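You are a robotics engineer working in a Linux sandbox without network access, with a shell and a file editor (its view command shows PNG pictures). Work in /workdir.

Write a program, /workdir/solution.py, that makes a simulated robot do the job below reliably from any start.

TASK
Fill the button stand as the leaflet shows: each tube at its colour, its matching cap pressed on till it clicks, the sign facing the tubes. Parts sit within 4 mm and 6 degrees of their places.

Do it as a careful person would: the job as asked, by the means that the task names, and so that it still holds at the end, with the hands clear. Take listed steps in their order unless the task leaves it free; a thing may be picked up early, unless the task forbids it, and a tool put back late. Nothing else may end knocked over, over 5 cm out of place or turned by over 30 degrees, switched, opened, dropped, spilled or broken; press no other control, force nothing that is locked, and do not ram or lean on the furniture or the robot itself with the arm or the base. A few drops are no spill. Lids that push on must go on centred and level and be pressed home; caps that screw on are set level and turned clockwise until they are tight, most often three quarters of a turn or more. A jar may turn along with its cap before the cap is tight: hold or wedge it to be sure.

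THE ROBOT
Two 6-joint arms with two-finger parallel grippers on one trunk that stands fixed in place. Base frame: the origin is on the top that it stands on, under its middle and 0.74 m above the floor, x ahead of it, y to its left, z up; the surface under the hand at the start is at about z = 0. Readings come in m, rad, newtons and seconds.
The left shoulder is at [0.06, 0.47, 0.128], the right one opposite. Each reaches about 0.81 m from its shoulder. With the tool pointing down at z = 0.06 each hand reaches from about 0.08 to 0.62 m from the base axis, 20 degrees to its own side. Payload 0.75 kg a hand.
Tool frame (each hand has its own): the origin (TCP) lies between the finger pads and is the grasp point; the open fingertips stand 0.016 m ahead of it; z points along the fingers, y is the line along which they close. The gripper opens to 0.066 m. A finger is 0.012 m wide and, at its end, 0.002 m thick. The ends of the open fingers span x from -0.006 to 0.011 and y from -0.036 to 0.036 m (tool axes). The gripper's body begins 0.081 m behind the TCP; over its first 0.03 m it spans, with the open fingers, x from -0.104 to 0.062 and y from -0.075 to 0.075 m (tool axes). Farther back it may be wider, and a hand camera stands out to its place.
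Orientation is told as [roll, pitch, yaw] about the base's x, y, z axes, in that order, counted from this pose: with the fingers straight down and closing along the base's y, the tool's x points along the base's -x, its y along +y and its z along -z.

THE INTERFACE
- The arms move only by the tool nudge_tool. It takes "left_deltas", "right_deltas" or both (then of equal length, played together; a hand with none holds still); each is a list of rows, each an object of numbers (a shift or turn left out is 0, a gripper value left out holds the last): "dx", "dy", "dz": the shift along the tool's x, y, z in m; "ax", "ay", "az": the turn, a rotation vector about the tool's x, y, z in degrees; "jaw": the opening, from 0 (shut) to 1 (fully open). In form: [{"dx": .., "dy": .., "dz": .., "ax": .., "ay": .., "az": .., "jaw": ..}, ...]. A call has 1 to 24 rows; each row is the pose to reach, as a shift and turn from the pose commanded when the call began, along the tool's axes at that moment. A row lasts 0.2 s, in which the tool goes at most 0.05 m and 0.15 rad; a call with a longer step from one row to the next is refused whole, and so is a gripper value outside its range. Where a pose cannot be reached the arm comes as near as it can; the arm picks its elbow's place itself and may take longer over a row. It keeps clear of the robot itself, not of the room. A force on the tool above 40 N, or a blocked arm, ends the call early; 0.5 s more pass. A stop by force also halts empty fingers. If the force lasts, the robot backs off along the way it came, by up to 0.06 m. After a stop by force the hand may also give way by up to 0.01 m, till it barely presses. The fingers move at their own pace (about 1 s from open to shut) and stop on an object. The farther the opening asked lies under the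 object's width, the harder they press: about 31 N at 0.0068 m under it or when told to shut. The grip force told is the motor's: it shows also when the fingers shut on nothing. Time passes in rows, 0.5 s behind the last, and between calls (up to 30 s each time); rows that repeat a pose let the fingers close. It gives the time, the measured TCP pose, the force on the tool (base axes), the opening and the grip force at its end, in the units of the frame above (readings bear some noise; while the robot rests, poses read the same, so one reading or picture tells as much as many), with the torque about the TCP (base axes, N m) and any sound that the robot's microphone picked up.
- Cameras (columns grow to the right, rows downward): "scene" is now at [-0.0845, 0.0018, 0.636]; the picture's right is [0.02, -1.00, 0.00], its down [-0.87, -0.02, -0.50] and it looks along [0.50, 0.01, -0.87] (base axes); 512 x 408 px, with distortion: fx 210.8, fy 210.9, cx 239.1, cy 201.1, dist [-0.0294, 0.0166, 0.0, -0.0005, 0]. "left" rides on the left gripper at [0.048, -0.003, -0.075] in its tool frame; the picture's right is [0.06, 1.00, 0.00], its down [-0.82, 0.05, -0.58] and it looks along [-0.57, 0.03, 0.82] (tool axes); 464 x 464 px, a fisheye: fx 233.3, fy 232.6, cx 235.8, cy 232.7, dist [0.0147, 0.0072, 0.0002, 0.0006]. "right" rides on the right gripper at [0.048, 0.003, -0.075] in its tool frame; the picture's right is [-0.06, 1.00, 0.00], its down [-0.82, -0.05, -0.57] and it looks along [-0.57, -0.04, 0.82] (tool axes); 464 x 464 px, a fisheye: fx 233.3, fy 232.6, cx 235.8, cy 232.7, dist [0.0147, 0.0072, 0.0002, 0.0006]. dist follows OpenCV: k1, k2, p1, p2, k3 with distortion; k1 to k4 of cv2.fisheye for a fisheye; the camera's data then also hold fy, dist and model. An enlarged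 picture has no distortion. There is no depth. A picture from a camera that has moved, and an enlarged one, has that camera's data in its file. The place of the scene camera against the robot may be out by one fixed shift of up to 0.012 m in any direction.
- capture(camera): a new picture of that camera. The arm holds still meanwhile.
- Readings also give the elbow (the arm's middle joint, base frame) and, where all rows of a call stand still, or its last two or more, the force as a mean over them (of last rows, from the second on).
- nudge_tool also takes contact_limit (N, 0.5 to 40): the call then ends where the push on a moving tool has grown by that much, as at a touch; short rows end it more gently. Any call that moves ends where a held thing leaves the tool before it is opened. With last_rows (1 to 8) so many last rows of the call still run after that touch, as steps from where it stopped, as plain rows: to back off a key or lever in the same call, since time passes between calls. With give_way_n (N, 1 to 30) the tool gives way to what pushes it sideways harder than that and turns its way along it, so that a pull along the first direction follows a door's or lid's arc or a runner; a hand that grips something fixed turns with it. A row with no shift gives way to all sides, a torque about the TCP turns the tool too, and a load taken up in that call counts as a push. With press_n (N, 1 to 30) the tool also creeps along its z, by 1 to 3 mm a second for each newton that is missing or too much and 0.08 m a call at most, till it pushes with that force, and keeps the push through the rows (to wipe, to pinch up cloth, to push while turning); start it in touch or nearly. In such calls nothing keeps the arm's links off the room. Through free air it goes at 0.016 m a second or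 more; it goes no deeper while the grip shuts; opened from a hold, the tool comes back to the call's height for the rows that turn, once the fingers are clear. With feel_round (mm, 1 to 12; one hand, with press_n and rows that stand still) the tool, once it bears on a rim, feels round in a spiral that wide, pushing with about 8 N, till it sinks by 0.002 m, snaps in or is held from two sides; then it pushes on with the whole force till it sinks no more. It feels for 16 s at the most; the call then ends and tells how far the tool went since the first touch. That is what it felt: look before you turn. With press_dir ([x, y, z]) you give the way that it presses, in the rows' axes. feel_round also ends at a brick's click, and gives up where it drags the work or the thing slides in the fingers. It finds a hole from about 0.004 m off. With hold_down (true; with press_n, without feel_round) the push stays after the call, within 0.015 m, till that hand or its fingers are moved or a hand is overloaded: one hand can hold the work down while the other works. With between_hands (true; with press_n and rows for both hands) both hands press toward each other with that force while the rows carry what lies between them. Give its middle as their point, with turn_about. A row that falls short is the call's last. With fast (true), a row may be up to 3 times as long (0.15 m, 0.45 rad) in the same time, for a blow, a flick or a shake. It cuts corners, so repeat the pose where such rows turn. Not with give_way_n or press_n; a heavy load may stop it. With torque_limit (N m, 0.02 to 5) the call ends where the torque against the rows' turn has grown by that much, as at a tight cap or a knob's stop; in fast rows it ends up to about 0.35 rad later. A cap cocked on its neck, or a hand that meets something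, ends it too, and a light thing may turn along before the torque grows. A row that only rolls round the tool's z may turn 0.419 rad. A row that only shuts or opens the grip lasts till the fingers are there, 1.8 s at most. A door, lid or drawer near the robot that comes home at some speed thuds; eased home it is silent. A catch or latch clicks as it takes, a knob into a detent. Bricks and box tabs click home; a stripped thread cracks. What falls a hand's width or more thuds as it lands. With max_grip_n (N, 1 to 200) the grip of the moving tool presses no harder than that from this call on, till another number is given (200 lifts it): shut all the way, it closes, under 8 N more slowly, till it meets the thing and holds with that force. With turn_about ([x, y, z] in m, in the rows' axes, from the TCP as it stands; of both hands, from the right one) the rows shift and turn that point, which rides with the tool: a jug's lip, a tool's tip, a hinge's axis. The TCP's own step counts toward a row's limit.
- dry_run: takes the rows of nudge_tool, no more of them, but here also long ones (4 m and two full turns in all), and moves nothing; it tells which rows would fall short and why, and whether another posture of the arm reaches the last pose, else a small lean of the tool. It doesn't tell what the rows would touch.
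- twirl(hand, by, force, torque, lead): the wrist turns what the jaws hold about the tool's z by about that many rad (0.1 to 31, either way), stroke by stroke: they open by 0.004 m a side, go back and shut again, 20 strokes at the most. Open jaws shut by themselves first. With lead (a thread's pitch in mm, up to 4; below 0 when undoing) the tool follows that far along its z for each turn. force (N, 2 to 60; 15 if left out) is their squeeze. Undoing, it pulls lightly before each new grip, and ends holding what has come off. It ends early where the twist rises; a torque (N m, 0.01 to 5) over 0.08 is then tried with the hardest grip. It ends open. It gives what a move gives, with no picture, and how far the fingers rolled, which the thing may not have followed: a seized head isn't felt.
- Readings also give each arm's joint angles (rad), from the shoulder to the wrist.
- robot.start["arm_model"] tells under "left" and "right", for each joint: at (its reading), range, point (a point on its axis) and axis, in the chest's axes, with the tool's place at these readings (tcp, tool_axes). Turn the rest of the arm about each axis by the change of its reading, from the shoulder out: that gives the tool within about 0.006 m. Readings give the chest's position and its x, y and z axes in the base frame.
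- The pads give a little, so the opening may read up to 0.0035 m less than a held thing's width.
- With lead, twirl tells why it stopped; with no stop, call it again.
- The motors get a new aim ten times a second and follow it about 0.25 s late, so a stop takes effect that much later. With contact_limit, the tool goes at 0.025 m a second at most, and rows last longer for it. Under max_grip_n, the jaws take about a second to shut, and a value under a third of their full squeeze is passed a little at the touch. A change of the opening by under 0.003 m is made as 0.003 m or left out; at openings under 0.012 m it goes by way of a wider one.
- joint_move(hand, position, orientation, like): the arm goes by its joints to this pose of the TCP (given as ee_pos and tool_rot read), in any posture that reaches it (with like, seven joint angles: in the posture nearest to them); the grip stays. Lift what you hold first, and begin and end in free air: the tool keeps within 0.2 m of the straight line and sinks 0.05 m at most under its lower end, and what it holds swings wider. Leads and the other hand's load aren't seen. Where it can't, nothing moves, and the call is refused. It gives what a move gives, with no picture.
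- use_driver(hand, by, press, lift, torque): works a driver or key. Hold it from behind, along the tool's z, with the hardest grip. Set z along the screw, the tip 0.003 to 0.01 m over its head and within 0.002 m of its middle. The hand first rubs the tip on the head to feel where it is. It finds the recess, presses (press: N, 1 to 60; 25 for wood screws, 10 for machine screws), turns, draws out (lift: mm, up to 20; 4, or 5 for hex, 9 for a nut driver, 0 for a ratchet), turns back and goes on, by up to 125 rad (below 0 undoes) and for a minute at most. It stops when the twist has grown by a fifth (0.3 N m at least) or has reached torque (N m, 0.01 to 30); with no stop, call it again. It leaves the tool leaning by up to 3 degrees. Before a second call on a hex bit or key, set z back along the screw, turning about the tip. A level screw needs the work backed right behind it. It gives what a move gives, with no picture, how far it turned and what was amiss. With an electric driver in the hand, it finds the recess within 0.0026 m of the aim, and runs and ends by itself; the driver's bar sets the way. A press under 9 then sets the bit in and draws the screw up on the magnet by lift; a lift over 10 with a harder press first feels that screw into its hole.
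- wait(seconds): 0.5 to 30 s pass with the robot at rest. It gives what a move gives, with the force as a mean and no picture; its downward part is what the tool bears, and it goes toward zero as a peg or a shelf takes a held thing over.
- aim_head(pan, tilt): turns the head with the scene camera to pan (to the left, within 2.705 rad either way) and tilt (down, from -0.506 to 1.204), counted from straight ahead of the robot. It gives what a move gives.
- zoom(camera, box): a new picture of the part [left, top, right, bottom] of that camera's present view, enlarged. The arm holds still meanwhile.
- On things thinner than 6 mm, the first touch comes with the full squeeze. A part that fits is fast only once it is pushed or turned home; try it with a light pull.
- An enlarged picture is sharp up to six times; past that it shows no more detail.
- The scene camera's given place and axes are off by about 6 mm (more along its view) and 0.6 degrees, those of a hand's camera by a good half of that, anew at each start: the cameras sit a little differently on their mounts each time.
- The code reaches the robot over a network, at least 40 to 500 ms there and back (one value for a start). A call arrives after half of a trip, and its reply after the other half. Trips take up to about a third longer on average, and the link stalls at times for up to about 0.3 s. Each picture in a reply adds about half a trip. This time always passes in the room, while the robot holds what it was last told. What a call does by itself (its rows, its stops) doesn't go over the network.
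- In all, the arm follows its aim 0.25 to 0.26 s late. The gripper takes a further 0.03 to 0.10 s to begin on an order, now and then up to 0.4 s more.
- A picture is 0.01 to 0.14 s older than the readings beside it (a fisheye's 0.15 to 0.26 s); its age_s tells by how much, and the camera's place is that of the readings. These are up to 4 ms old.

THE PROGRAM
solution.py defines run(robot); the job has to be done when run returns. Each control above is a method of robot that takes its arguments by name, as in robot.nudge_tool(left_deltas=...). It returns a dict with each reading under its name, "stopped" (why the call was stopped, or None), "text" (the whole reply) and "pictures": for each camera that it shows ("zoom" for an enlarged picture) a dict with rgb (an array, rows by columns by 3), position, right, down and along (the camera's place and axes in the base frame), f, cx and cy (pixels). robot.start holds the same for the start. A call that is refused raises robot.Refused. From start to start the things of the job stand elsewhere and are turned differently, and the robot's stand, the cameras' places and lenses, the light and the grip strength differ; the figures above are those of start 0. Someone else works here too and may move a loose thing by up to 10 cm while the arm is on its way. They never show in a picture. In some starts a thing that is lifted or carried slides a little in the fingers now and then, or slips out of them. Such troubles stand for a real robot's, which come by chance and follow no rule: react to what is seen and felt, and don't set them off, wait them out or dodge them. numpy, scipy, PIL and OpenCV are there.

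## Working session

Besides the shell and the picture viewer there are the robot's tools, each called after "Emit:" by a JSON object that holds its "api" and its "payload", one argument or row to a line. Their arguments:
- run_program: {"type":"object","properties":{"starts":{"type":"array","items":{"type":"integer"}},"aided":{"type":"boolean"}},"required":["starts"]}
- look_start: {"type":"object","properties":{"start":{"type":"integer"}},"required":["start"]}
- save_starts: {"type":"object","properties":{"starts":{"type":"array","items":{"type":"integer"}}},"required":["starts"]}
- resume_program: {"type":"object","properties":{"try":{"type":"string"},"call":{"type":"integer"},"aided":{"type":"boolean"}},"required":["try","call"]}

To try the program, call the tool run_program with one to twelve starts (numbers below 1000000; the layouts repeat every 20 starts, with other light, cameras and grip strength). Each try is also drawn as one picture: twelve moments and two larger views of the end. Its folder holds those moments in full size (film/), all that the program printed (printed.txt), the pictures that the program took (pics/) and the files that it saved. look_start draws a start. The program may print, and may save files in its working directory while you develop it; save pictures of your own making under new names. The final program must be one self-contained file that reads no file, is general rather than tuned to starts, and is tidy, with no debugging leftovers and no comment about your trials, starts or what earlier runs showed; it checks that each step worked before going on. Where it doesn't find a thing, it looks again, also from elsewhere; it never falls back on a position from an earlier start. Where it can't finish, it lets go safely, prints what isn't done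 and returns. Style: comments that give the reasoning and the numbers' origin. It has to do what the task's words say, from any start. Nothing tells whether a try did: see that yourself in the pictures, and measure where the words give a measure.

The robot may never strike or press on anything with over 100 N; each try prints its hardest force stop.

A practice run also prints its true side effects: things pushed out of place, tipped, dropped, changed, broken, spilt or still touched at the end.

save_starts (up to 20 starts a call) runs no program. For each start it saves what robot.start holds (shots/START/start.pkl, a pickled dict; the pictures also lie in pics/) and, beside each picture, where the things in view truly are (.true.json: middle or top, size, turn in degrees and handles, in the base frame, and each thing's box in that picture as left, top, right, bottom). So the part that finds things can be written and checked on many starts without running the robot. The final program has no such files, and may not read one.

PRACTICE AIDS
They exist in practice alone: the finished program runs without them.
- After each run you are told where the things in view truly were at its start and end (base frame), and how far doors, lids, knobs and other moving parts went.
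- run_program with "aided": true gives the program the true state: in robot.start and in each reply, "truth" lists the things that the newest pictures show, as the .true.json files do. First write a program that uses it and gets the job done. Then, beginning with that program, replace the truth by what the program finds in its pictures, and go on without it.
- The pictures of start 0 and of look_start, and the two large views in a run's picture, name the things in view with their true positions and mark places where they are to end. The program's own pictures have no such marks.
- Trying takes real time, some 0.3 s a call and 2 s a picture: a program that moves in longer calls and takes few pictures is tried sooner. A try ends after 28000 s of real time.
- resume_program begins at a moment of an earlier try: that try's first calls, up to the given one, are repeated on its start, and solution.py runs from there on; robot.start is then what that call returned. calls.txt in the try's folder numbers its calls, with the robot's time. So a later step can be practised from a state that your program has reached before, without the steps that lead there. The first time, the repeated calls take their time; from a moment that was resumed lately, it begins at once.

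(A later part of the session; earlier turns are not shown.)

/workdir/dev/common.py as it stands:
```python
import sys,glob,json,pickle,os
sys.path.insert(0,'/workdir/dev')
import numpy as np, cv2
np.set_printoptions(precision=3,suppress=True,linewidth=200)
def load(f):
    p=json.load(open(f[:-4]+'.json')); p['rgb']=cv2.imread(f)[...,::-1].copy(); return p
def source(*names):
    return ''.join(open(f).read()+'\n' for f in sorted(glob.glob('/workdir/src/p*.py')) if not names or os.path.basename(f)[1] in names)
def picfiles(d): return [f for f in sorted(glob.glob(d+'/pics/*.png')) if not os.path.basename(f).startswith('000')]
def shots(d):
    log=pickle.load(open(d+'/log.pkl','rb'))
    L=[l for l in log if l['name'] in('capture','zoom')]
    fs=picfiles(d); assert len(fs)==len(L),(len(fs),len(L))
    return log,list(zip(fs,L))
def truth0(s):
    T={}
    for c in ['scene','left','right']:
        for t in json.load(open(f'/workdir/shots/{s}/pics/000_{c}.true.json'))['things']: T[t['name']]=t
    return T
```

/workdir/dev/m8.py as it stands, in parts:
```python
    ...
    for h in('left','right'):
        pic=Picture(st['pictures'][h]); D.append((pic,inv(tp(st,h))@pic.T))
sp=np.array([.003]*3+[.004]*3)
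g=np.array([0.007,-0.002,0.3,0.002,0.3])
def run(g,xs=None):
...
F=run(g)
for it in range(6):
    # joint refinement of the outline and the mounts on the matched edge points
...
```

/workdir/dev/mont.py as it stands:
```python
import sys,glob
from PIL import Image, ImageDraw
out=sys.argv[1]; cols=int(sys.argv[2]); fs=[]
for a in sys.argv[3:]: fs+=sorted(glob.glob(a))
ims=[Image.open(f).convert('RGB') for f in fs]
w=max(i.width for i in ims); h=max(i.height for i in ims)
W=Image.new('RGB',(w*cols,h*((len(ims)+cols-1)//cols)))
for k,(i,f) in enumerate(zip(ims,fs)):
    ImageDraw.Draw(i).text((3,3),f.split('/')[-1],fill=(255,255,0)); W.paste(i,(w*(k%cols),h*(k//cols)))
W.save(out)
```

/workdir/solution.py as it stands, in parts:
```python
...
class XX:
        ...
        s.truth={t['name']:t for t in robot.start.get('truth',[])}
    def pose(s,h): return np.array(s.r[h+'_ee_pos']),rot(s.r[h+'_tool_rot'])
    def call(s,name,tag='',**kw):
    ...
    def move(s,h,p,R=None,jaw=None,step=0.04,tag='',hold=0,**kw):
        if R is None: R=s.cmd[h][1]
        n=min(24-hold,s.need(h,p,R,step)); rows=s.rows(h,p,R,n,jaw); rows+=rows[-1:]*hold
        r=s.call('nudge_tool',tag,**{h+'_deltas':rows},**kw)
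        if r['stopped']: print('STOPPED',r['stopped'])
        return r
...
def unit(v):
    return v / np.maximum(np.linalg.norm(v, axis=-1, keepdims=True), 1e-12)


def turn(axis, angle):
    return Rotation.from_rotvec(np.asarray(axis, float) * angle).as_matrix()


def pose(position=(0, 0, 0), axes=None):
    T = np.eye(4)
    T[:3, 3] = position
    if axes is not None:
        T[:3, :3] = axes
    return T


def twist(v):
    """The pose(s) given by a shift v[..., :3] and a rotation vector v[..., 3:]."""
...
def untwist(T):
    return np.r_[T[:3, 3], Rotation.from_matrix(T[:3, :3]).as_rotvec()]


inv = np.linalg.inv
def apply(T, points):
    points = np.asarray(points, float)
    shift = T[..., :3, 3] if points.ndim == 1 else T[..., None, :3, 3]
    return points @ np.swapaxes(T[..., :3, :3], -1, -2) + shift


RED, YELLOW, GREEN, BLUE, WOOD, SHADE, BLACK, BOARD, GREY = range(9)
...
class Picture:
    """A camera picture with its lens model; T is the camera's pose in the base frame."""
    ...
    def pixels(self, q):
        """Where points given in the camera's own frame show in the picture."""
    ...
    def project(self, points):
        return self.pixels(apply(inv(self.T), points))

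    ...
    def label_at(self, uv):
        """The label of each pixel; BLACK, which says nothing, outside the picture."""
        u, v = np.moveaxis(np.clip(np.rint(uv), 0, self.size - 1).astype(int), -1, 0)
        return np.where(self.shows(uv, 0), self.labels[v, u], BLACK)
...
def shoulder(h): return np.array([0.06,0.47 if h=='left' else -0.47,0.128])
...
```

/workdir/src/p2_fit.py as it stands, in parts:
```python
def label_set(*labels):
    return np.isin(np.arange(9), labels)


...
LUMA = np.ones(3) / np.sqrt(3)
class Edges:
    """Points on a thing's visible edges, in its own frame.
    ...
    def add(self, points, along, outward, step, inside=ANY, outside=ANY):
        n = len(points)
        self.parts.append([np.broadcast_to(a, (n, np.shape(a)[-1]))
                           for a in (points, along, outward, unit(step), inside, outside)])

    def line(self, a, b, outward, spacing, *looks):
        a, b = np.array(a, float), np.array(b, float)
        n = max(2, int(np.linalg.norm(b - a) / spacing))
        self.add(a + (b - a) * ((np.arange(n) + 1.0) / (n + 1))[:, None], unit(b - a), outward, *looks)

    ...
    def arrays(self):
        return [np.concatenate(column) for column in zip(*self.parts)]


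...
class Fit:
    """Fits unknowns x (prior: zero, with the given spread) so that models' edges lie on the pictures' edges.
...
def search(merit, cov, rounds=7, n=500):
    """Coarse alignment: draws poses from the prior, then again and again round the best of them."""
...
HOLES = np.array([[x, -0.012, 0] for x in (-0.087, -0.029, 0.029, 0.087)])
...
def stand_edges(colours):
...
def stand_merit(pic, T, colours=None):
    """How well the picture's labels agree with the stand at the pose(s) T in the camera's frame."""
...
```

View /workdir/view/a.png

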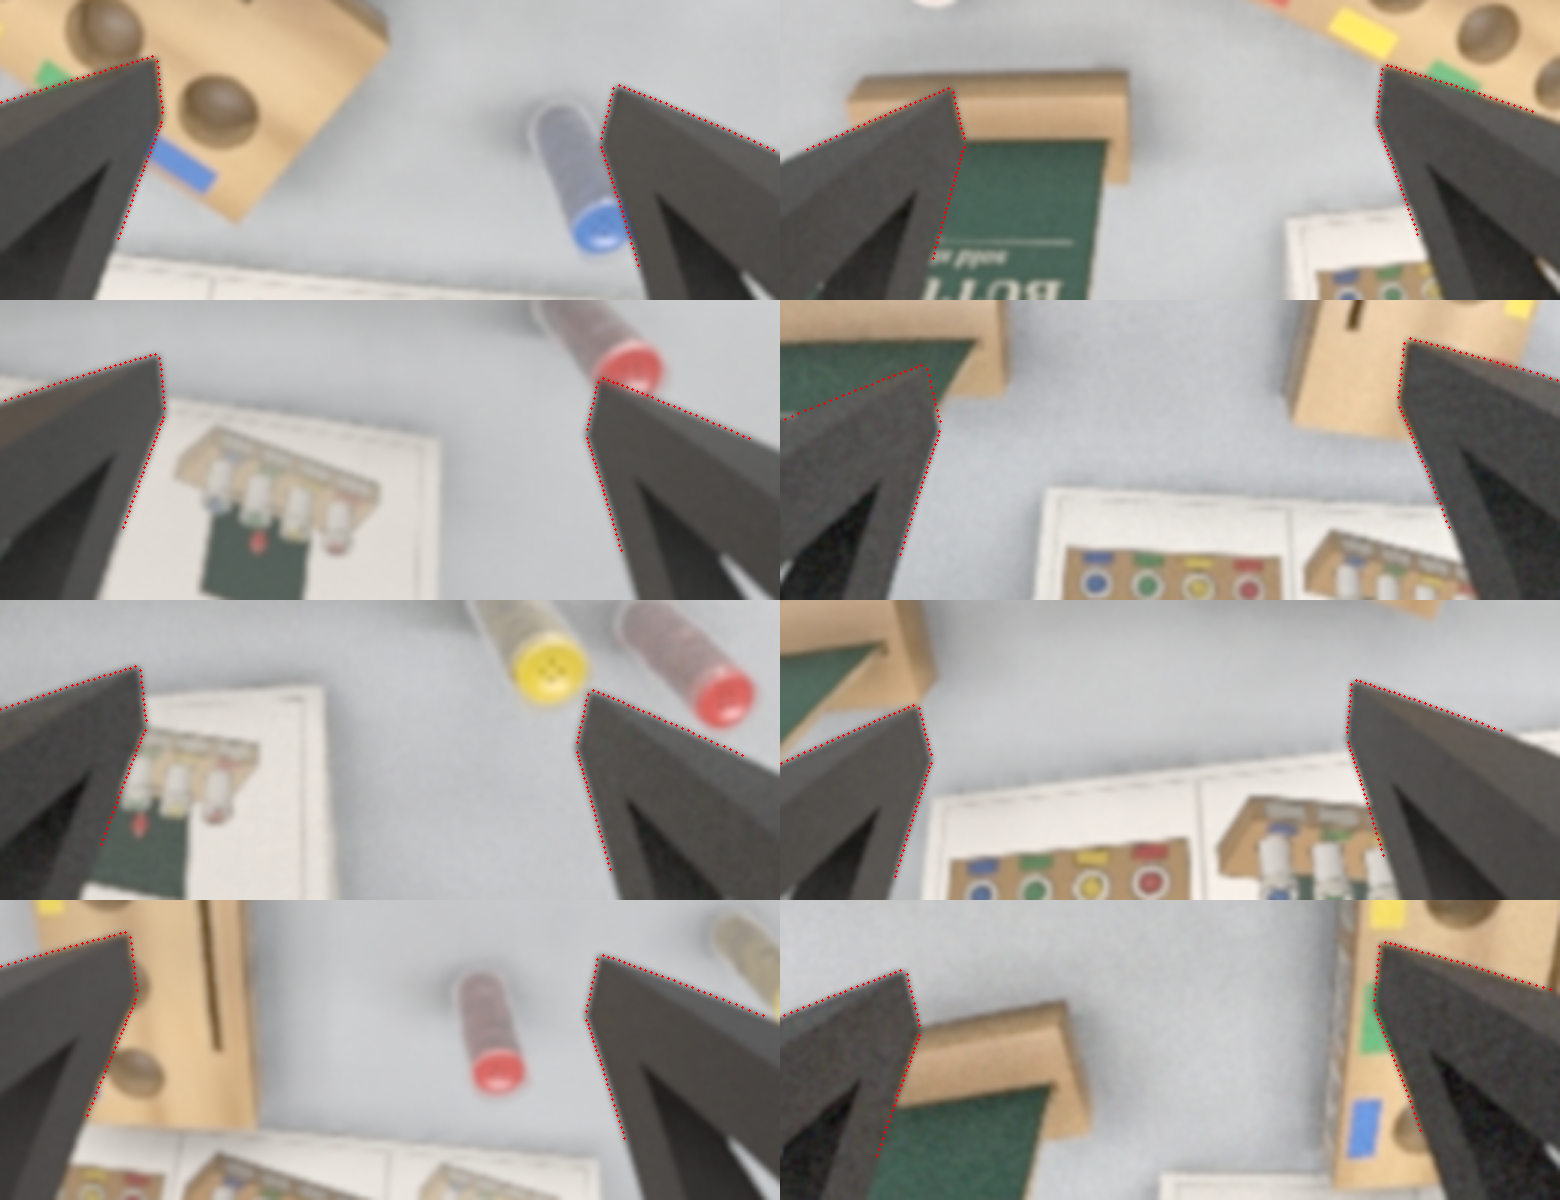

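```bash
cd /workdir; sed -i 's/0.033\*s/0.0336*s/g; s/range(6):/range(3):/; s/g=np.array(\[0.007,-0.002,0.3,0.002,0.3\])/g=np.array([0.0093,-0.0012,0.17,0.0,0.54])/' dev/m8.py; python3 dev/m8.py | head -4
cat >> src/p2_fit.py <<'EOF'


def finger_edges(eye=None):
    """The outline of the fully open fingertips as the hand's camera sees it, in the tool frame."""
    edges, looks = Edges(), (-LUMA, label_set(BLACK), ~label_set(BLACK, BOARD))
    for side in (-1, 1):
        near, far = np.array([0.0093, 0.0336 * side, 0.016]), np.array([-0.0011, 0.0336 * side, 0.016])
        edges.line(near, far, Z, 0.001, *looks)
        edges.line(far, far + [-0.0043, 0, -0.025], -X, 0.001, *looks)
        edges.line(near, near + [0.0043, 0.0135 * side, -0.025], X, 0.001, *looks)
    return edges


def finger_merit(pic, T):
    points, _, outward = finger_edges().arrays()[:3]
    inside, outside = (pic.label_at(pic.pixels(apply(T, points + s * outward))) == BLACK for s in (-0.002, 0.002))
    return 0.3 * (inside.sum(-1) - outside.sum(-1))
EOF
cat > src/p3_arm.py <<'EOF'

# Link lengths and the upper arm's offset angle, from robot.start["arm_model"].
UPPER, BEND, FORE, HAND = 0.306, 0.1974, 0.300, 0.1997
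DOWN = np.diag([-1.0, 1.0, -1.0])
FLANGE = turn(Y, np.pi / 2)
OPENING = 0.066


def attitude(heading, tilt=0.0):
    """Tool axes with the fingers down, leaning out by tilt toward heading, and closing across that heading."""
    return turn(Z, heading) @ turn(Y, -tilt) @ DOWN


def shifted(T, by):
    return pose(by) @ T


def forward(shoulder, q):
    """The tool's pose at the joint angles q, and each joint's place and axis."""
    R = turn(Z, q[0])
    elbow = shoulder + UPPER * R @ turn(Y, q[1] + BEND) @ Z
    joints = [(shoulder, Z), (shoulder, R @ Y), (elbow, R @ Y)]
    R = R @ turn(Y, q[1] + q[2] - np.pi / 2)
    wrist = elbow + FORE * R @ X
    for axis, angle in zip((X, Y, X), q[3:]):
        joints.append((wrist, R @ axis))
        R = R @ turn(axis, angle)
    return pose(wrist + HAND * R @ X, R @ FLANGE), joints


def backward(shoulder, T):
    """Joint angles for the tool's pose, with the elbow up and the wrist bent downward."""
    w = T[:3, 3] - HAND * T[:3, 2] - shoulder
    d = np.clip(np.linalg.norm(w), 0.05, UPPER + FORE - 1e-5)
    heading, rise = np.arctan2(w[1], w[0]), np.arctan2(w[2], np.hypot(w[0], w[1]))
    lift = np.pi / 2 - rise - np.arccos((UPPER**2 + d * d - FORE**2) / (2 * UPPER * d)) - BEND
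    slope = np.arccos((FORE**2 + d * d - UPPER**2) / (2 * FORE * d)) - rise
    M = (turn(Z, heading) @ turn(Y, slope)).T @ T[:3, :3] @ FLANGE.T
    return np.array([heading, lift, slope + np.pi / 2 - lift, np.arctan2(M[1, 0], -M[2, 0]),
                     np.arccos(np.clip(M[0, 0], -1, 1)), np.arctan2(M[0, 1], M[0, 2])])


def between(A, B, share):
    """The pose at that share of the straight way from A to B."""
    step = untwist(inv(A) @ B)
    return A @ twist(step * share)


class Link:
    """The robot's controls, and the newest readings of any reply."""

    def __init__(self, robot):
        self.robot, self.state = robot, dict(robot.start)

    def call(self, name, **arguments):
        reply = getattr(self.robot, name)(**arguments)
        self.state.update(reply)
        return reply

    def picture(self, camera, box=None, white=None):
        if box is None:
            return Picture(self.call("capture", camera=camera)["pictures"][camera])
        return Picture(self.call("zoom", camera=camera, box=[int(round(v)) for v in box])["pictures"]["zoom"], white)


class Arm:
    """One arm, with a running estimate of where its hand truly is."""

    LOCAL = np.diag(np.array([0.0015] * 3 + [0.007] * 3) ** 2)

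    def __init__(self, link, name):
        self.link, self.name = link, name
        start = link.robot.start
        self.shoulder = np.add(start["chest position"], start["arm_model"][name]["point"][1])
        self.bias = np.zeros(14)
        self.cov = np.diag(np.r_[[0.015] * 3, [0.04] * 3, [0.008] * 2, np.sqrt(np.diag(self.LOCAL))] ** 2)
        self.mount = inv(self.reading) @ Picture(start["pictures"][name]).T
        self.white = None

    def value(self, key):
        return np.array(self.link.state[f"{self.name}_{key}"])

    @property
    def reading(self):
        return pose(self.value("ee_pos"), Rotation.from_euler("xyz", self.value("tool_rot")).as_matrix() @ DOWN)

    def true(self, reading):
        q = backward(self.shoulder, reading)
        bend = inv(forward(self.shoulder, q)[0]) @ forward(self.shoulder, q + self.bias[:6])[0]
        return shifted(reading @ bend @ twist(self.bias[8:]), [*self.bias[6:8], 0])

    def to_read(self, T):
        """The reading at which the hand is truly at T."""
        reading = T
        for _ in range(4):
            reading = reading @ inv(self.true(reading)) @ T
        return reading

    @property
    def tool(self):
        return self.true(self.reading)

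    def sensitivity(self):
        """How the tool's pose, along its own axes, depends on the estimated errors."""
        T, joints = forward(self.shoulder, backward(self.shoulder, self.reading) + self.bias[:6])
        R = T[:3, :3]
        J = np.array([np.r_[np.cross(axis, T[:3, 3] - point) @ R, axis @ R] for point, axis in joints]).T
        return np.hstack([J, np.vstack([R.T[:, :2], np.zeros((3, 2))]), np.eye(6)])

    @property
    def doubt(self):
        H = self.sensitivity()
        return H @ self.cov @ H.T

    def learn(self, x, cov):
        """Takes in a picture's finding that the tool is off by the twist x, with that covariance."""
        before = self.doubt
        gain = self.cov @ self.sensitivity().T @ inv(before)
        self.bias = self.bias + gain @ x
        self.cov = self.cov - gain @ (before - cov) @ gain.T

    def look(self, box=None):
        pic = self.link.picture(self.name, box, self.white)
        pic.T, self.white = self.tool @ self.mount, pic.white
        return pic

    def send(self, path, jaw=None, **options):
        """Runs the rows that lead through the readings in path, counted from where the hand stands."""
        first = base = self.reading
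        for k in range(0, len(path), 24):
            rows = []
            for T in path[k:k + 24]:
                v = untwist(inv(base) @ T) * np.repeat([1, 180 / np.pi], 3)
                rows.append(dict(zip(("dx", "dy", "dz", "ax", "ay", "az"), v.tolist())))
                if jaw is not None:
                    rows[-1]["jaw"] = float(np.clip(jaw / OPENING, 0, 1))
            reply = self.link.call("nudge_tool", **{f"{self.name}_deltas": rows}, **options)
            base = T
            if reply["stopped"]:
                break
        way = untwist(inv(first) @ self.reading)
        keep = np.exp(-(np.linalg.norm(way[:3]) + 0.2 * np.linalg.norm(way[3:])) / 0.15)
        fade = np.r_[np.ones(8), np.full(6, keep)]
        self.bias, self.cov = self.bias * fade, self.cov * np.outer(fade, fade)
        self.cov[8:, 8:] += (1 - keep**2) * self.LOCAL
        return reply

    def move(self, *poses, step=0.03, jaw=None, **options):
        """Goes through the true poses on straight lines, by at most step (m) a row, easing in and out."""
        knots = [self.reading] + [self.to_read(T) for T in poses]
        ways = [untwist(inv(A) @ B) for A, B in zip(knots, knots[1:])]
        marks = np.cumsum([0] + [max(np.linalg.norm(w[:3]) / step, np.linalg.norm(w[3:]) / min(0.12, 6 * step), 1e-6)
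                                 for w in ways])
        n = int(np.ceil(marks[-1])) + (2 if marks[-1] > 2 else 0)
        pace = np.minimum(1, (0.5 + np.minimum(np.arange(n), np.arange(n)[::-1])) / 1.5)
        path = []
        for s in np.cumsum(pace) / pace.sum() * marks[-1]:
            k = min(np.searchsorted(marks, s), len(ways)) - 1
            path.append(knots[k] @ twist(ways[k] * (s - marks[k]) / (marks[k + 1] - marks[k])))
        return self.send(path, jaw, **options)

    def grip(self, width, **options):
        return self.send([self.reading], width, **options)

    def calibrate_mount(self, pic):
        spread = np.array([0.003] * 3 + [0.005] * 3)
        place = lambda x: inv(self.mount) @ twist(x)
        start = search(lambda x: finger_merit(pic, place(x)), np.diag(spread**2), n=250)
        fit = Fit([(pic, finger_edges, place, None)], spread, start, (4, 3, 2))
        if fit.share > 0.7:
            self.mount = inv(twist(fit.x)) @ self.mount
        return fit.share > 0.7
EOF
cat > dev/rec.py <<'EOF'

import pickle as _pk
np.set_printoptions(precision=2,suppress=True,linewidth=200)
_LOG=[]
_call0=Link.call
def _call(self,name,**kw):
    r=_call0(self,name,**kw)
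    _LOG.append(dict(n=len(_LOG)+1,name=name,kw=kw,tag=getattr(self,'tag',''),r={k:v for k,v in r.items() if k!='pictures'},state={k:v for k,v in self.state.items() if k not in('pictures','truth')}))
    return r
Link.call=_call
_look0=Arm.look
def _look(self,*a,**k):
    p=_look0(self,*a,**k); _LOG[-1].update(T=p.T.copy(),tool=self.tool,mount=self.mount.copy(),doubt=self.doubt,white=p.white); return p
Arm.look=_look
_run0=run
def run(robot):
    try: _run0(robot)
    finally: _pk.dump(_LOG,open('log.pkl','wb'))
EOF
cat > dev/e4.py <<'EOF'
def extra(r): return ' | '.join(l for l in r['text'].split('\n') if not l.startswith(('left','right','chest','head','clock')))
def run(robot):
    L=Link(robot); A={h:Arm(L,h) for h in('left','right')}
    T={t['name']:t for t in robot.start['truth']}
    t=T['button stand']; S=pose(np.array(t['centre'])+[0,0,.02],turn(Z,np.radians(t['yaw'])))
    def head(a,p): return np.arctan2(*(np.array(p)-a.shoulder)[1::-1])
    def park(a): a.move(pose([0.28,0.44*np.sign(a.shoulder[1]),0.27],DOWN))
    def fix(a):
        pic=a.look(); T0=a.tool; pl=lambda x: inv(a.mount)@inv(twist(x))@inv(T0)@S
        x=search(lambda x: stand_merit(pic,pl(x),range(4)),a.doubt)
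        F=Fit([(pic,stand_edges(range(4)),pl,None)],a.doubt,x); a.learn(F.x,F.cov); print(' fix',F.x*[1e3,1e3,1e3,57,57,57],F.hits); return pic
    def settle(a,G,n=3):
        side=np.cross(Z,unit((G[:3,3]-a.shoulder)*[1,1,0]))
        for k in range(n):
            a.move(shifted(G,0.012*Z+0.008*side),shifted(G,0.010*Z),G,step=0.005)
            e=untwist(a.tool@inv(G)); e[:3]=a.tool[:3,3]-G[:3,3]
            if np.hypot(*e[:2])<0.0007: break
        print(' settle',k,e*[1e3,1e3,1e3,57,57,57])
    def zoom(a,P,r):
        pic=a.look(); uv=pic.project(P); m=r/np.linalg.norm(P-pic.T[:3,3])*233; a.look([*np.maximum(uv-m,0),*np.minimum(uv+m,463)])
    def show(a,r,w): print(w,r['stopped'],extra(r),'z %.1f'%(a.tool[2,3]*1e3),'F',a.value('contact_force'),a.value('opening')*1e3,a.value('grip_force'))
    def scene(P,m=45):
        pic=L.picture('scene'); uv=pic.project(P); L.picture('scene',[*(uv-[m,.8*m]),*(uv+[m,.8*m])])
    for a in A.values(): park(a)
    for a in A.values():
        p=S[:3,3]+0.16*Z; p=p+0.03*unit((a.shoulder-p)*[1,1,0])
        a.move(pose(p,attitude(head(a,p),0.1))); print(a.calibrate_mount(a.look())); fix(a)
        a.move(pose(p,attitude(head(a,p)+0.7,0.3))); fix(a); park(a)
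    for k,c,tilt in ((0,'red',0.0),(1,'yellow',0.4)):
        a=A['left']; p=np.array(T[c+' button tube']['centre'][:2]+[0.068]); G=pose(p,attitude(head(a,p),tilt))@pose([-0.003,0,-0.002])
        a.move(shifted(G,0.11*Z),jaw=0.066); settle(a,shifted(G,0.055*Z)); zoom(a,p,0.05)
        show(a,a.move(G,step=0.005,contact_limit=8),'down'); show(a,a.grip(0),'grip'); a.look()
        show(a,a.move(shifted(G,0.125*Z),step=0.02),'lift'); zoom(a,a.tool[:3,3]-0.02*Z,0.06)
        p=apply(S,HOLES[k])+0.068*Z; G=pose(p,attitude(head(a,p),tilt))@pose([-0.003,0,-0.002])
        a.move(shifted(G,0.08*Z)); fix(a); settle(a,shifted(G,0.012*Z),1); fix(a); settle(a,shifted(G,0.012*Z)); zoom(a,p-0.05*Z,0.07); scene(p-.03*Z)
        show(a,a.move(shifted(G,-0.045*Z),step=0.004,contact_limit=6),'insert'); a.look()
        show(a,a.grip(0.05),'open'); a.look(); a.move(shifted(G,0.06*Z),step=0.01); zoom(a,p-0.02*Z,0.05); a.move(shifted(G,0.12*Z)); park(a); scene(p-.03*Z)
    for k,c,tilt in ((0,'red',0.0),(1,'yellow',0.4)):
        a=A['right']; p=np.array(T[c+' button cap']['centre'][:2]+[0.009]); G=pose(p,attitude(head(a,p),tilt))@pose([-0.004,0,-0.009])
        a.move(shifted(G,0.17*Z),jaw=0.066); settle(a,shifted(G,0.04*Z)); zoom(a,p,0.04)
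        show(a,a.move(G,step=0.005,contact_limit=8),'down'); show(a,a.grip(0),'grip'); a.look()
        show(a,a.move(shifted(G,0.15*Z),step=0.02),'lift'); zoom(a,a.tool[:3,3]-0.009*Z,0.035)
        p=apply(S,HOLES[k])+(0.06+0.009)*Z; G=pose(p,attitude(head(a,p),tilt))@pose([-0.004,0,-0.009])
        a.move(shifted(G,0.05*Z)); fix(a); zoom(a,p-0.01*Z,0.05); settle(a,shifted(G,0.012*Z),1); fix(a); settle(a,shifted(G,0.012*Z)); zoom(a,p,0.05); scene(p)
        show(a,a.move(shifted(G,-0.03*Z),step=0.003,contact_limit=4),'touch'); a.look()
        for F in (5,10,15,20,25,30):
            r=a.send([a.reading]*6,press_n=F,press_dir=(-a.reading[2,:3]).tolist()); show(a,r,'press %d'%F)
            if 'click' in r['text']: break
        a.look(); show(a,a.send([a.reading]*3),'still')
        show(a,a.grip(0.052),'open'); a.look(); a.move(shifted(G,0.06*Z),step=0.01); zoom(a,p-0.01*Z,0.05); a.move(shifted(G,0.1*Z)); park(a); scene(p-.03*Z)
    print([(t['name'],t['centre'],t['tilt'],t['foot_top_z']) for t in L.state['truth'] if 'red' in t['name'] or 'yellow' in t['name']])
EOF
cat src/p[123]*.py dev/e4.py dev/rec.py > solution.py
```

```text
[ 9.388 -1.155  0.173 -0.489  0.539] 0.18601550458882743 0.8297619047619047
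[ 9.401 -1.156  0.173 -0.534  0.539] 0.18580702992145126 0.8277777777777778
[ 9.379 -1.155  0.173 -0.452  0.539] 0.18598515974382712 0.8301587301587301
[ 0.022 -0.139 -0.195  0.081 -0.098 -0.023] [2.931 2.504 3.145 1.733 0.555 2.158] [7.457 5.034 7.225 3.588 1.375 4.467]
```

Emit:
{"api": "run_program", "payload": {
  "starts": [2],
  "aided": true
}}

```text
start 2: the program ran to its end; ended at 248 s after 166 calls; force stops 0; side effects: none; picture: runs/007_start2/film.png
truly, at the start (base frame, m): button stand middle [0.254, 0.022, 0.02], turned -21.0 degrees; red button tube middle [0.411, 0.356, 0.045], turned 113.0 degrees; yellow button tube middle [0.406, 0.283, 0.045], turned 52.0 degrees; green button tube middle [0.209, 0.207, 0.045], turned -143.0 degrees; blue button tube middle [0.272, 0.222, 0.045], turned -81.0 degrees; buttons sign middle [0.39, -0.273, 0.085], turned -90.0 degrees; red button cap middle [0.275, -0.153, 0.01], turned 97.0 degrees; yellow button cap middle [0.134, -0.119, 0.01], turned 170.0 degrees; green button cap middle [0.216, -0.189, 0.01], turned -91.0 degrees; blue button cap middle [0.201, -0.257, 0.01], turned 63.0 degrees; leaflet middle [0.566, 0.004, 0.133], turned -85.0 degrees; sign holder middle [0.39, -0.273, 0.015], turned -90.0 degrees; purple sieve middle [0.335, 0.558, 0.012], turned 35.0 degrees; orange sieve middle [0.21, 0.558, 0.012], turned -65.0 degrees
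truly, at the end (base frame, m): button stand middle [0.255, 0.022, 0.02], turned -21.0 degrees; red button tube middle [0.17, 0.042, 0.059], turned 45.0 degrees; yellow button tube middle [0.223, 0.021, 0.059], turned 7.0 degrees; green button tube middle [0.209, 0.207, 0.045], turned -143.0 degrees; blue button tube middle [0.272, 0.222, 0.045], turned -81.0 degrees; buttons sign middle [0.39, -0.273, 0.085], turned -90.0 degrees; red button cap middle [0.265, -0.201, 0.01], turned 107.0 degrees; yellow button cap middle [0.223, 0.021, 0.1], turned 162.0 degrees; green button cap middle [0.216, -0.189, 0.01], turned -91.0 degrees; blue button cap middle [0.201, -0.257, 0.01], turned 63.0 degrees; purple sieve middle [0.335, 0.558, 0.012], turned 35.0 degrees; orange sieve middle [0.21, 0.558, 0.012], turned -65.0 degrees; sign holder middle [0.39, -0.273, 0.015], turned -90.0 degrees; green sieve middle [0.335, 0.688, 0.012], turned -15.0 degrees; catch pan middle [0.21, 0.688, 0.012], turned -90.0 degrees; bead funnel middle [0.445, 0.71, 0.035], turned -90.0 degrees
-0.01]
down None  z 18.9 F [0.3 1.1 0.7] 66.0 0.0
grip None  z 17.9 F [ 0.  -0.2  0.7] 0.0 14.5
lift None  z 155.2 F [-1.1 -0.4 -1.1] 0.0 14.3
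 fix [ 0.2   0.33 -0.33  0.17  0.13  0.2 ] 377
 settle 0 [-2.7   4.33  3.89  0.52 -0.33  0.63]
 fix [-0.21  0.22  0.12 -0.06  0.02 -0.09] 350
 settle 0 [ 0.6   0.03 -5.84 -0.53  0.04  0.29]
touch stopped in row 6 (right hand): the force on the tool changed by as much as was asked; the commanded pose now lies on the row's line, as far along as the tool got stopped in row 6 (right hand): the force on the tool changed by as much as was asked; the commanded pose now lies on the row's line, as far along as the tool got z 119.2 F [-0.7 -1.9 -0.2] 0.0 14.6
press 5 None  z 119.2 F [0.2 1.1 5.8] 0.0 14.3
press 10 None  z 119.2 F [ 0.5  2.8 11.4] 0.0 14.6
press 15 None  z 119.1 F [ 0.  -0.8 15. ] 0.0 14.5
press 20 None  z 119.4 F [-1.  -2.6 19.6] 0.0 14.6
press 25 None  z 119.9 F [ 0. -3. 27.] 0.0 14.3
press 30 None  z 120.1 F [-1.  -3.  32.2] 0.0 14.4
still None  z 120.1 F [-0.9 -3.6 31.7] 0.0 14.7
open None  z 84.1 F [-0.2  0.6  1.4] 52.0 0.0
 settle 1 [-0.32  0.2   0.55  0.1  -0.02 -0.27]
down None  z 18.6 F [-1.2 -2.5  7.6] 65.9 0.0
grip None  z 18.0 F [ 2.3 -3.2  7.9] 37.0 20.5
lift None  z 156.1 F [-0.3 -0.6 -2.4] 37.0 19.7
 fix [-0.47  0.47 -0.01 -0.    0.06  0.04] 350
 settle 0 [ 3.03  5.58  8.01  0.74 -0.09 -0.95]
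 fix [-0.46 -0.23  0.07 -0.1  -0.04 -0.03] 309
 settle 1 [ 0.14  0.31 -1.12 -0.45  0.07  0.18]
touch stopped in row 13 (right hand): the force on the tool changed by as much as was asked; the commanded pose now lies on the row's line, as far along as the tool got stopped in row 13 (right hand): the force on the tool changed by as much as was asked; the commanded pose now lies on the row's line, as far along as the tool got z 109.4 F [-0.9 -0.1  3.3] 37.0 20.0
press 5 None  z 109.8 F [0.  0.1 5.7] 37.0 19.9
press 10 None heard: snap z 108.4 F [-0.3 -0.6 10.3] 37.0 19.5
press 15 None  z 108.3 F [-1.8 -5.7 15.6] 37.0 20.1
press 20 None  z 92.6 F [-0.2 -0.1 10. ] 34.0 19.9
press 25 None  z 77.8 F [-0.9 -1.5 17.7] 29.7 20.2
press 30 None  z 61.9 F [ 0.8  1.7 20. ] 26.3 19.2
still None  z 60.7 F [ 0.9  3.6 19.8] 25.9 19.9
open None  z 58.3 F [ 0.7  1.6 19.6] 49.0 0.0
[('red button tube', [0.17, 0.042, 0.059], 0, [0.014, 0.104]), ('yellow button tube', [0.223, 0.021, 0.059], 0, [0.014, 0.104]), ('red button cap', [0.265, -0.201, 0.01], 0, [0.0, 0.019]), ('yellow button cap', [0.223, 0.021, 0.1], 0, [0.09, 0.11])]
```

```bash
cd /workdir; d=$(ls -d runs/* | tail -1); cut -c1-330 $d/printed.txt | head -70
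```

```text
True
 fix [-1.06  3.23  0.83 -1.94  0.55 -0.07] 370
 fix [ 0.38  0.48  0.38 -0.15 -0.31 -0.02] 409
True
 fix [ 2.21 -5.4   0.68  1.42  1.25  1.63] 386
 fix [-0.46  0.46  0.06 -0.31  0.23 -0.04] 411
 settle 2 [-0.8  -0.55 -0.86  0.03  0.32 -0.01]
down None  z 71.8 F [0.3 0.1 0.5] 66.0 0.0
grip None  z 71.0 F [-0.1 -0.1  3.5] 30.700000000000003 20.0
lift None  z 182.6 F [ 0.  -0.9 -2.6] 30.700000000000003 20.3
 fix [ 0.51 -0.28  0.4   0.1  -0.15 -0.  ] 232
 settle 0 [ 2.12 -5.09  5.58 -0.92 -0.42 -0.55]
 fix [-0.03 -0.26  0.18  0.05 -0.09  0.05] 217
 settle 2 [ 0.02  1.04 -2.42  0.22 -0.04  0.19]
insert stopped in row 13 (left hand): the force on the tool changed by as much as was asked; the commanded pose now lies on the row's line, as far along as the tool got stopped in row 13 (left hand): the force on the tool changed by as much as was asked; the commanded pose now lies on the row's line, as far along as the tool got
open None  z 88.4 F [-0.3  0.1 -0.1] 50.5 0.2
 settle 1 [-0.39 -0.54 -0.04  0.06 -0.03 -0.04]
down None  z 72.2 F [ 0.5 -0.3  1.4] 66.0 0.1
grip None  z 72.0 F [-0.2  0.3  3.4] 30.4 20.2
lift None  z 181.9 F [ 0.1 -0.4 -1.7] 30.4 19.9
 fix [-0.85 -1.04  0.15  0.12  0.14 -0.11] 278
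 settle 0 [ 1.72 -4.12  7.51 -0.47 -0.29 -0.49]
 fix [-1.01 -0.31  0.52  0.08  0.01 -0.01] 227
 settle 2 [-0.7  -0.47  1.25 -0.17  0.05 -0.21]
insert stopped in row 16 (left hand): the force on the tool changed by as much as was asked; the commanded pose now lies on the row's line, as far along as the tool got stopped in row 16 (left hand): the force on the tool changed by as much as was asked; the commanded pose now lies on the row's line, as far along as the tool got
open None  z 85.5 F [-0.2  0.4 -0.3] 50.4 0.0
 settle 1 [ 0.04 -0.48 -0.38 -0.32 -0.11 -0.01]
down None  z 18.9 F [0.3 1.1 0.7] 66.0 0.0
grip None  z 17.9 F [ 0.  -0.2  0.7] 0.0 14.5
lift None  z 155.2 F [-1.1 -0.4 -1.1] 0.0 14.3
 fix [ 0.2   0.33 -0.33  0.17  0.13  0.2 ] 377
 settle 0 [-2.7   4.33  3.89  0.52 -0.33  0.63]
 fix [-0.21  0.22  0.12 -0.06  0.02 -0.09] 350
 settle 0 [ 0.6   0.03 -5.84 -0.53  0.04  0.29]
touch stopped in row 6 (right hand): the force on the tool changed by as much as was asked; the commanded pose now lies on the row's line, as far along as the tool got stopped in row 6 (right hand): the force on the tool changed by as much as was asked; the commanded pose now lies on the row's line, as far along as the tool got 
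press 5 None  z 119.2 F [0.2 1.1 5.8] 0.0 14.3
press 10 None  z 119.2 F [ 0.5  2.8 11.4] 0.0 14.6
press 15 None  z 119.1 F [ 0.  -0.8 15. ] 0.0 14.5
press 20 None  z 119.4 F [-1.  -2.6 19.6] 0.0 14.6
press 25 None  z 119.9 F [ 0. -3. 27.] 0.0 14.3
press 30 None  z 120.1 F [-1.  -3.  32.2] 0.0 14.4
still None  z 120.1 F [-0.9 -3.6 31.7] 0.0 14.7
open None  z 84.1 F [-0.2  0.6  1.4] 52.0 0.0
 settle 1 [-0.32  0.2   0.55  0.1  -0.02 -0.27]
down None  z 18.6 F [-1.2 -2.5  7.6] 65.9 0.0
grip None  z 18.0 F [ 2.3 -3.2  7.9] 37.0 20.5
lift None  z 156.1 F [-0.3 -0.6 -2.4] 37.0 19.7
 fix [-0.47  0.47 -0.01 -0.    0.06  0.04] 350
 settle 0 [ 3.03  5.58  8.01  0.74 -0.09 -0.95]
 fix [-0.46 -0.23  0.07 -0.1  -0.04 -0.03] 309
 settle 1 [ 0.14  0.31 -1.12 -0.45  0.07  0.18]
touch stopped in row 13 (right hand): the force on the tool changed by as much as was asked; the commanded pose now lies on the row's line, as far along as the tool got stopped in row 13 (right hand): the force on the tool changed by as much as was asked; the commanded pose now lies on the row's line, as far along as the tool go
press 5 None  z 109.8 F [0.  0.1 5.7] 37.0 19.9
press 10 None heard: snap z 108.4 F [-0.3 -0.6 10.3] 37.0 19.5
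press 15 None  z 108.3 F [-1.8 -5.7 15.6] 37.0 20.1
press 20 None  z 92.6 F [-0.2 -0.1 10. ] 34.0 19.9
press 25 None  z 77.8 F [-0.9 -1.5 17.7] 29.7 20.2
press 30 None  z 61.9 F [ 0.8  1.7 20. ] 26.3 19.2
still None  z 60.7 F [ 0.9  3.6 19.8] 25.9 19.9
open None  z 58.3 F [ 0.7  1.6 19.6] 49.0 0.0
[('red button tube', [0.17, 0.042, 0.059], 0, [0.014, 0.104]), ('yellow button tube', [0.223, 0.021, 0.059], 0, [0.014, 0.104]), ('red button cap', [0.265, -0.201, 0.01], 0, [0.0, 0.019]), ('yellow button cap', [0.223, 0.021, 0.1], 0, [0.09, 0.11])]
```

```bash
cd /workdir; python3 - <<'EOF'
import sys; sys.path.insert(0,'dev')
from common import *
import subprocess
log,sh=shots('runs/007_start2')
z=[f for f,l in sh if l['name']=='zoom']
print(len(z))
subprocess.run(['python3','dev/mont.py','view/a.png','3']+[z[i] for i in (0,1,2,4,7,8)])
subprocess.run(['python3','dev/mont.py','view/b.png','3']+[z[i] for i in (19,20,21,22,23,24)])
EOF
```

```text
26
```

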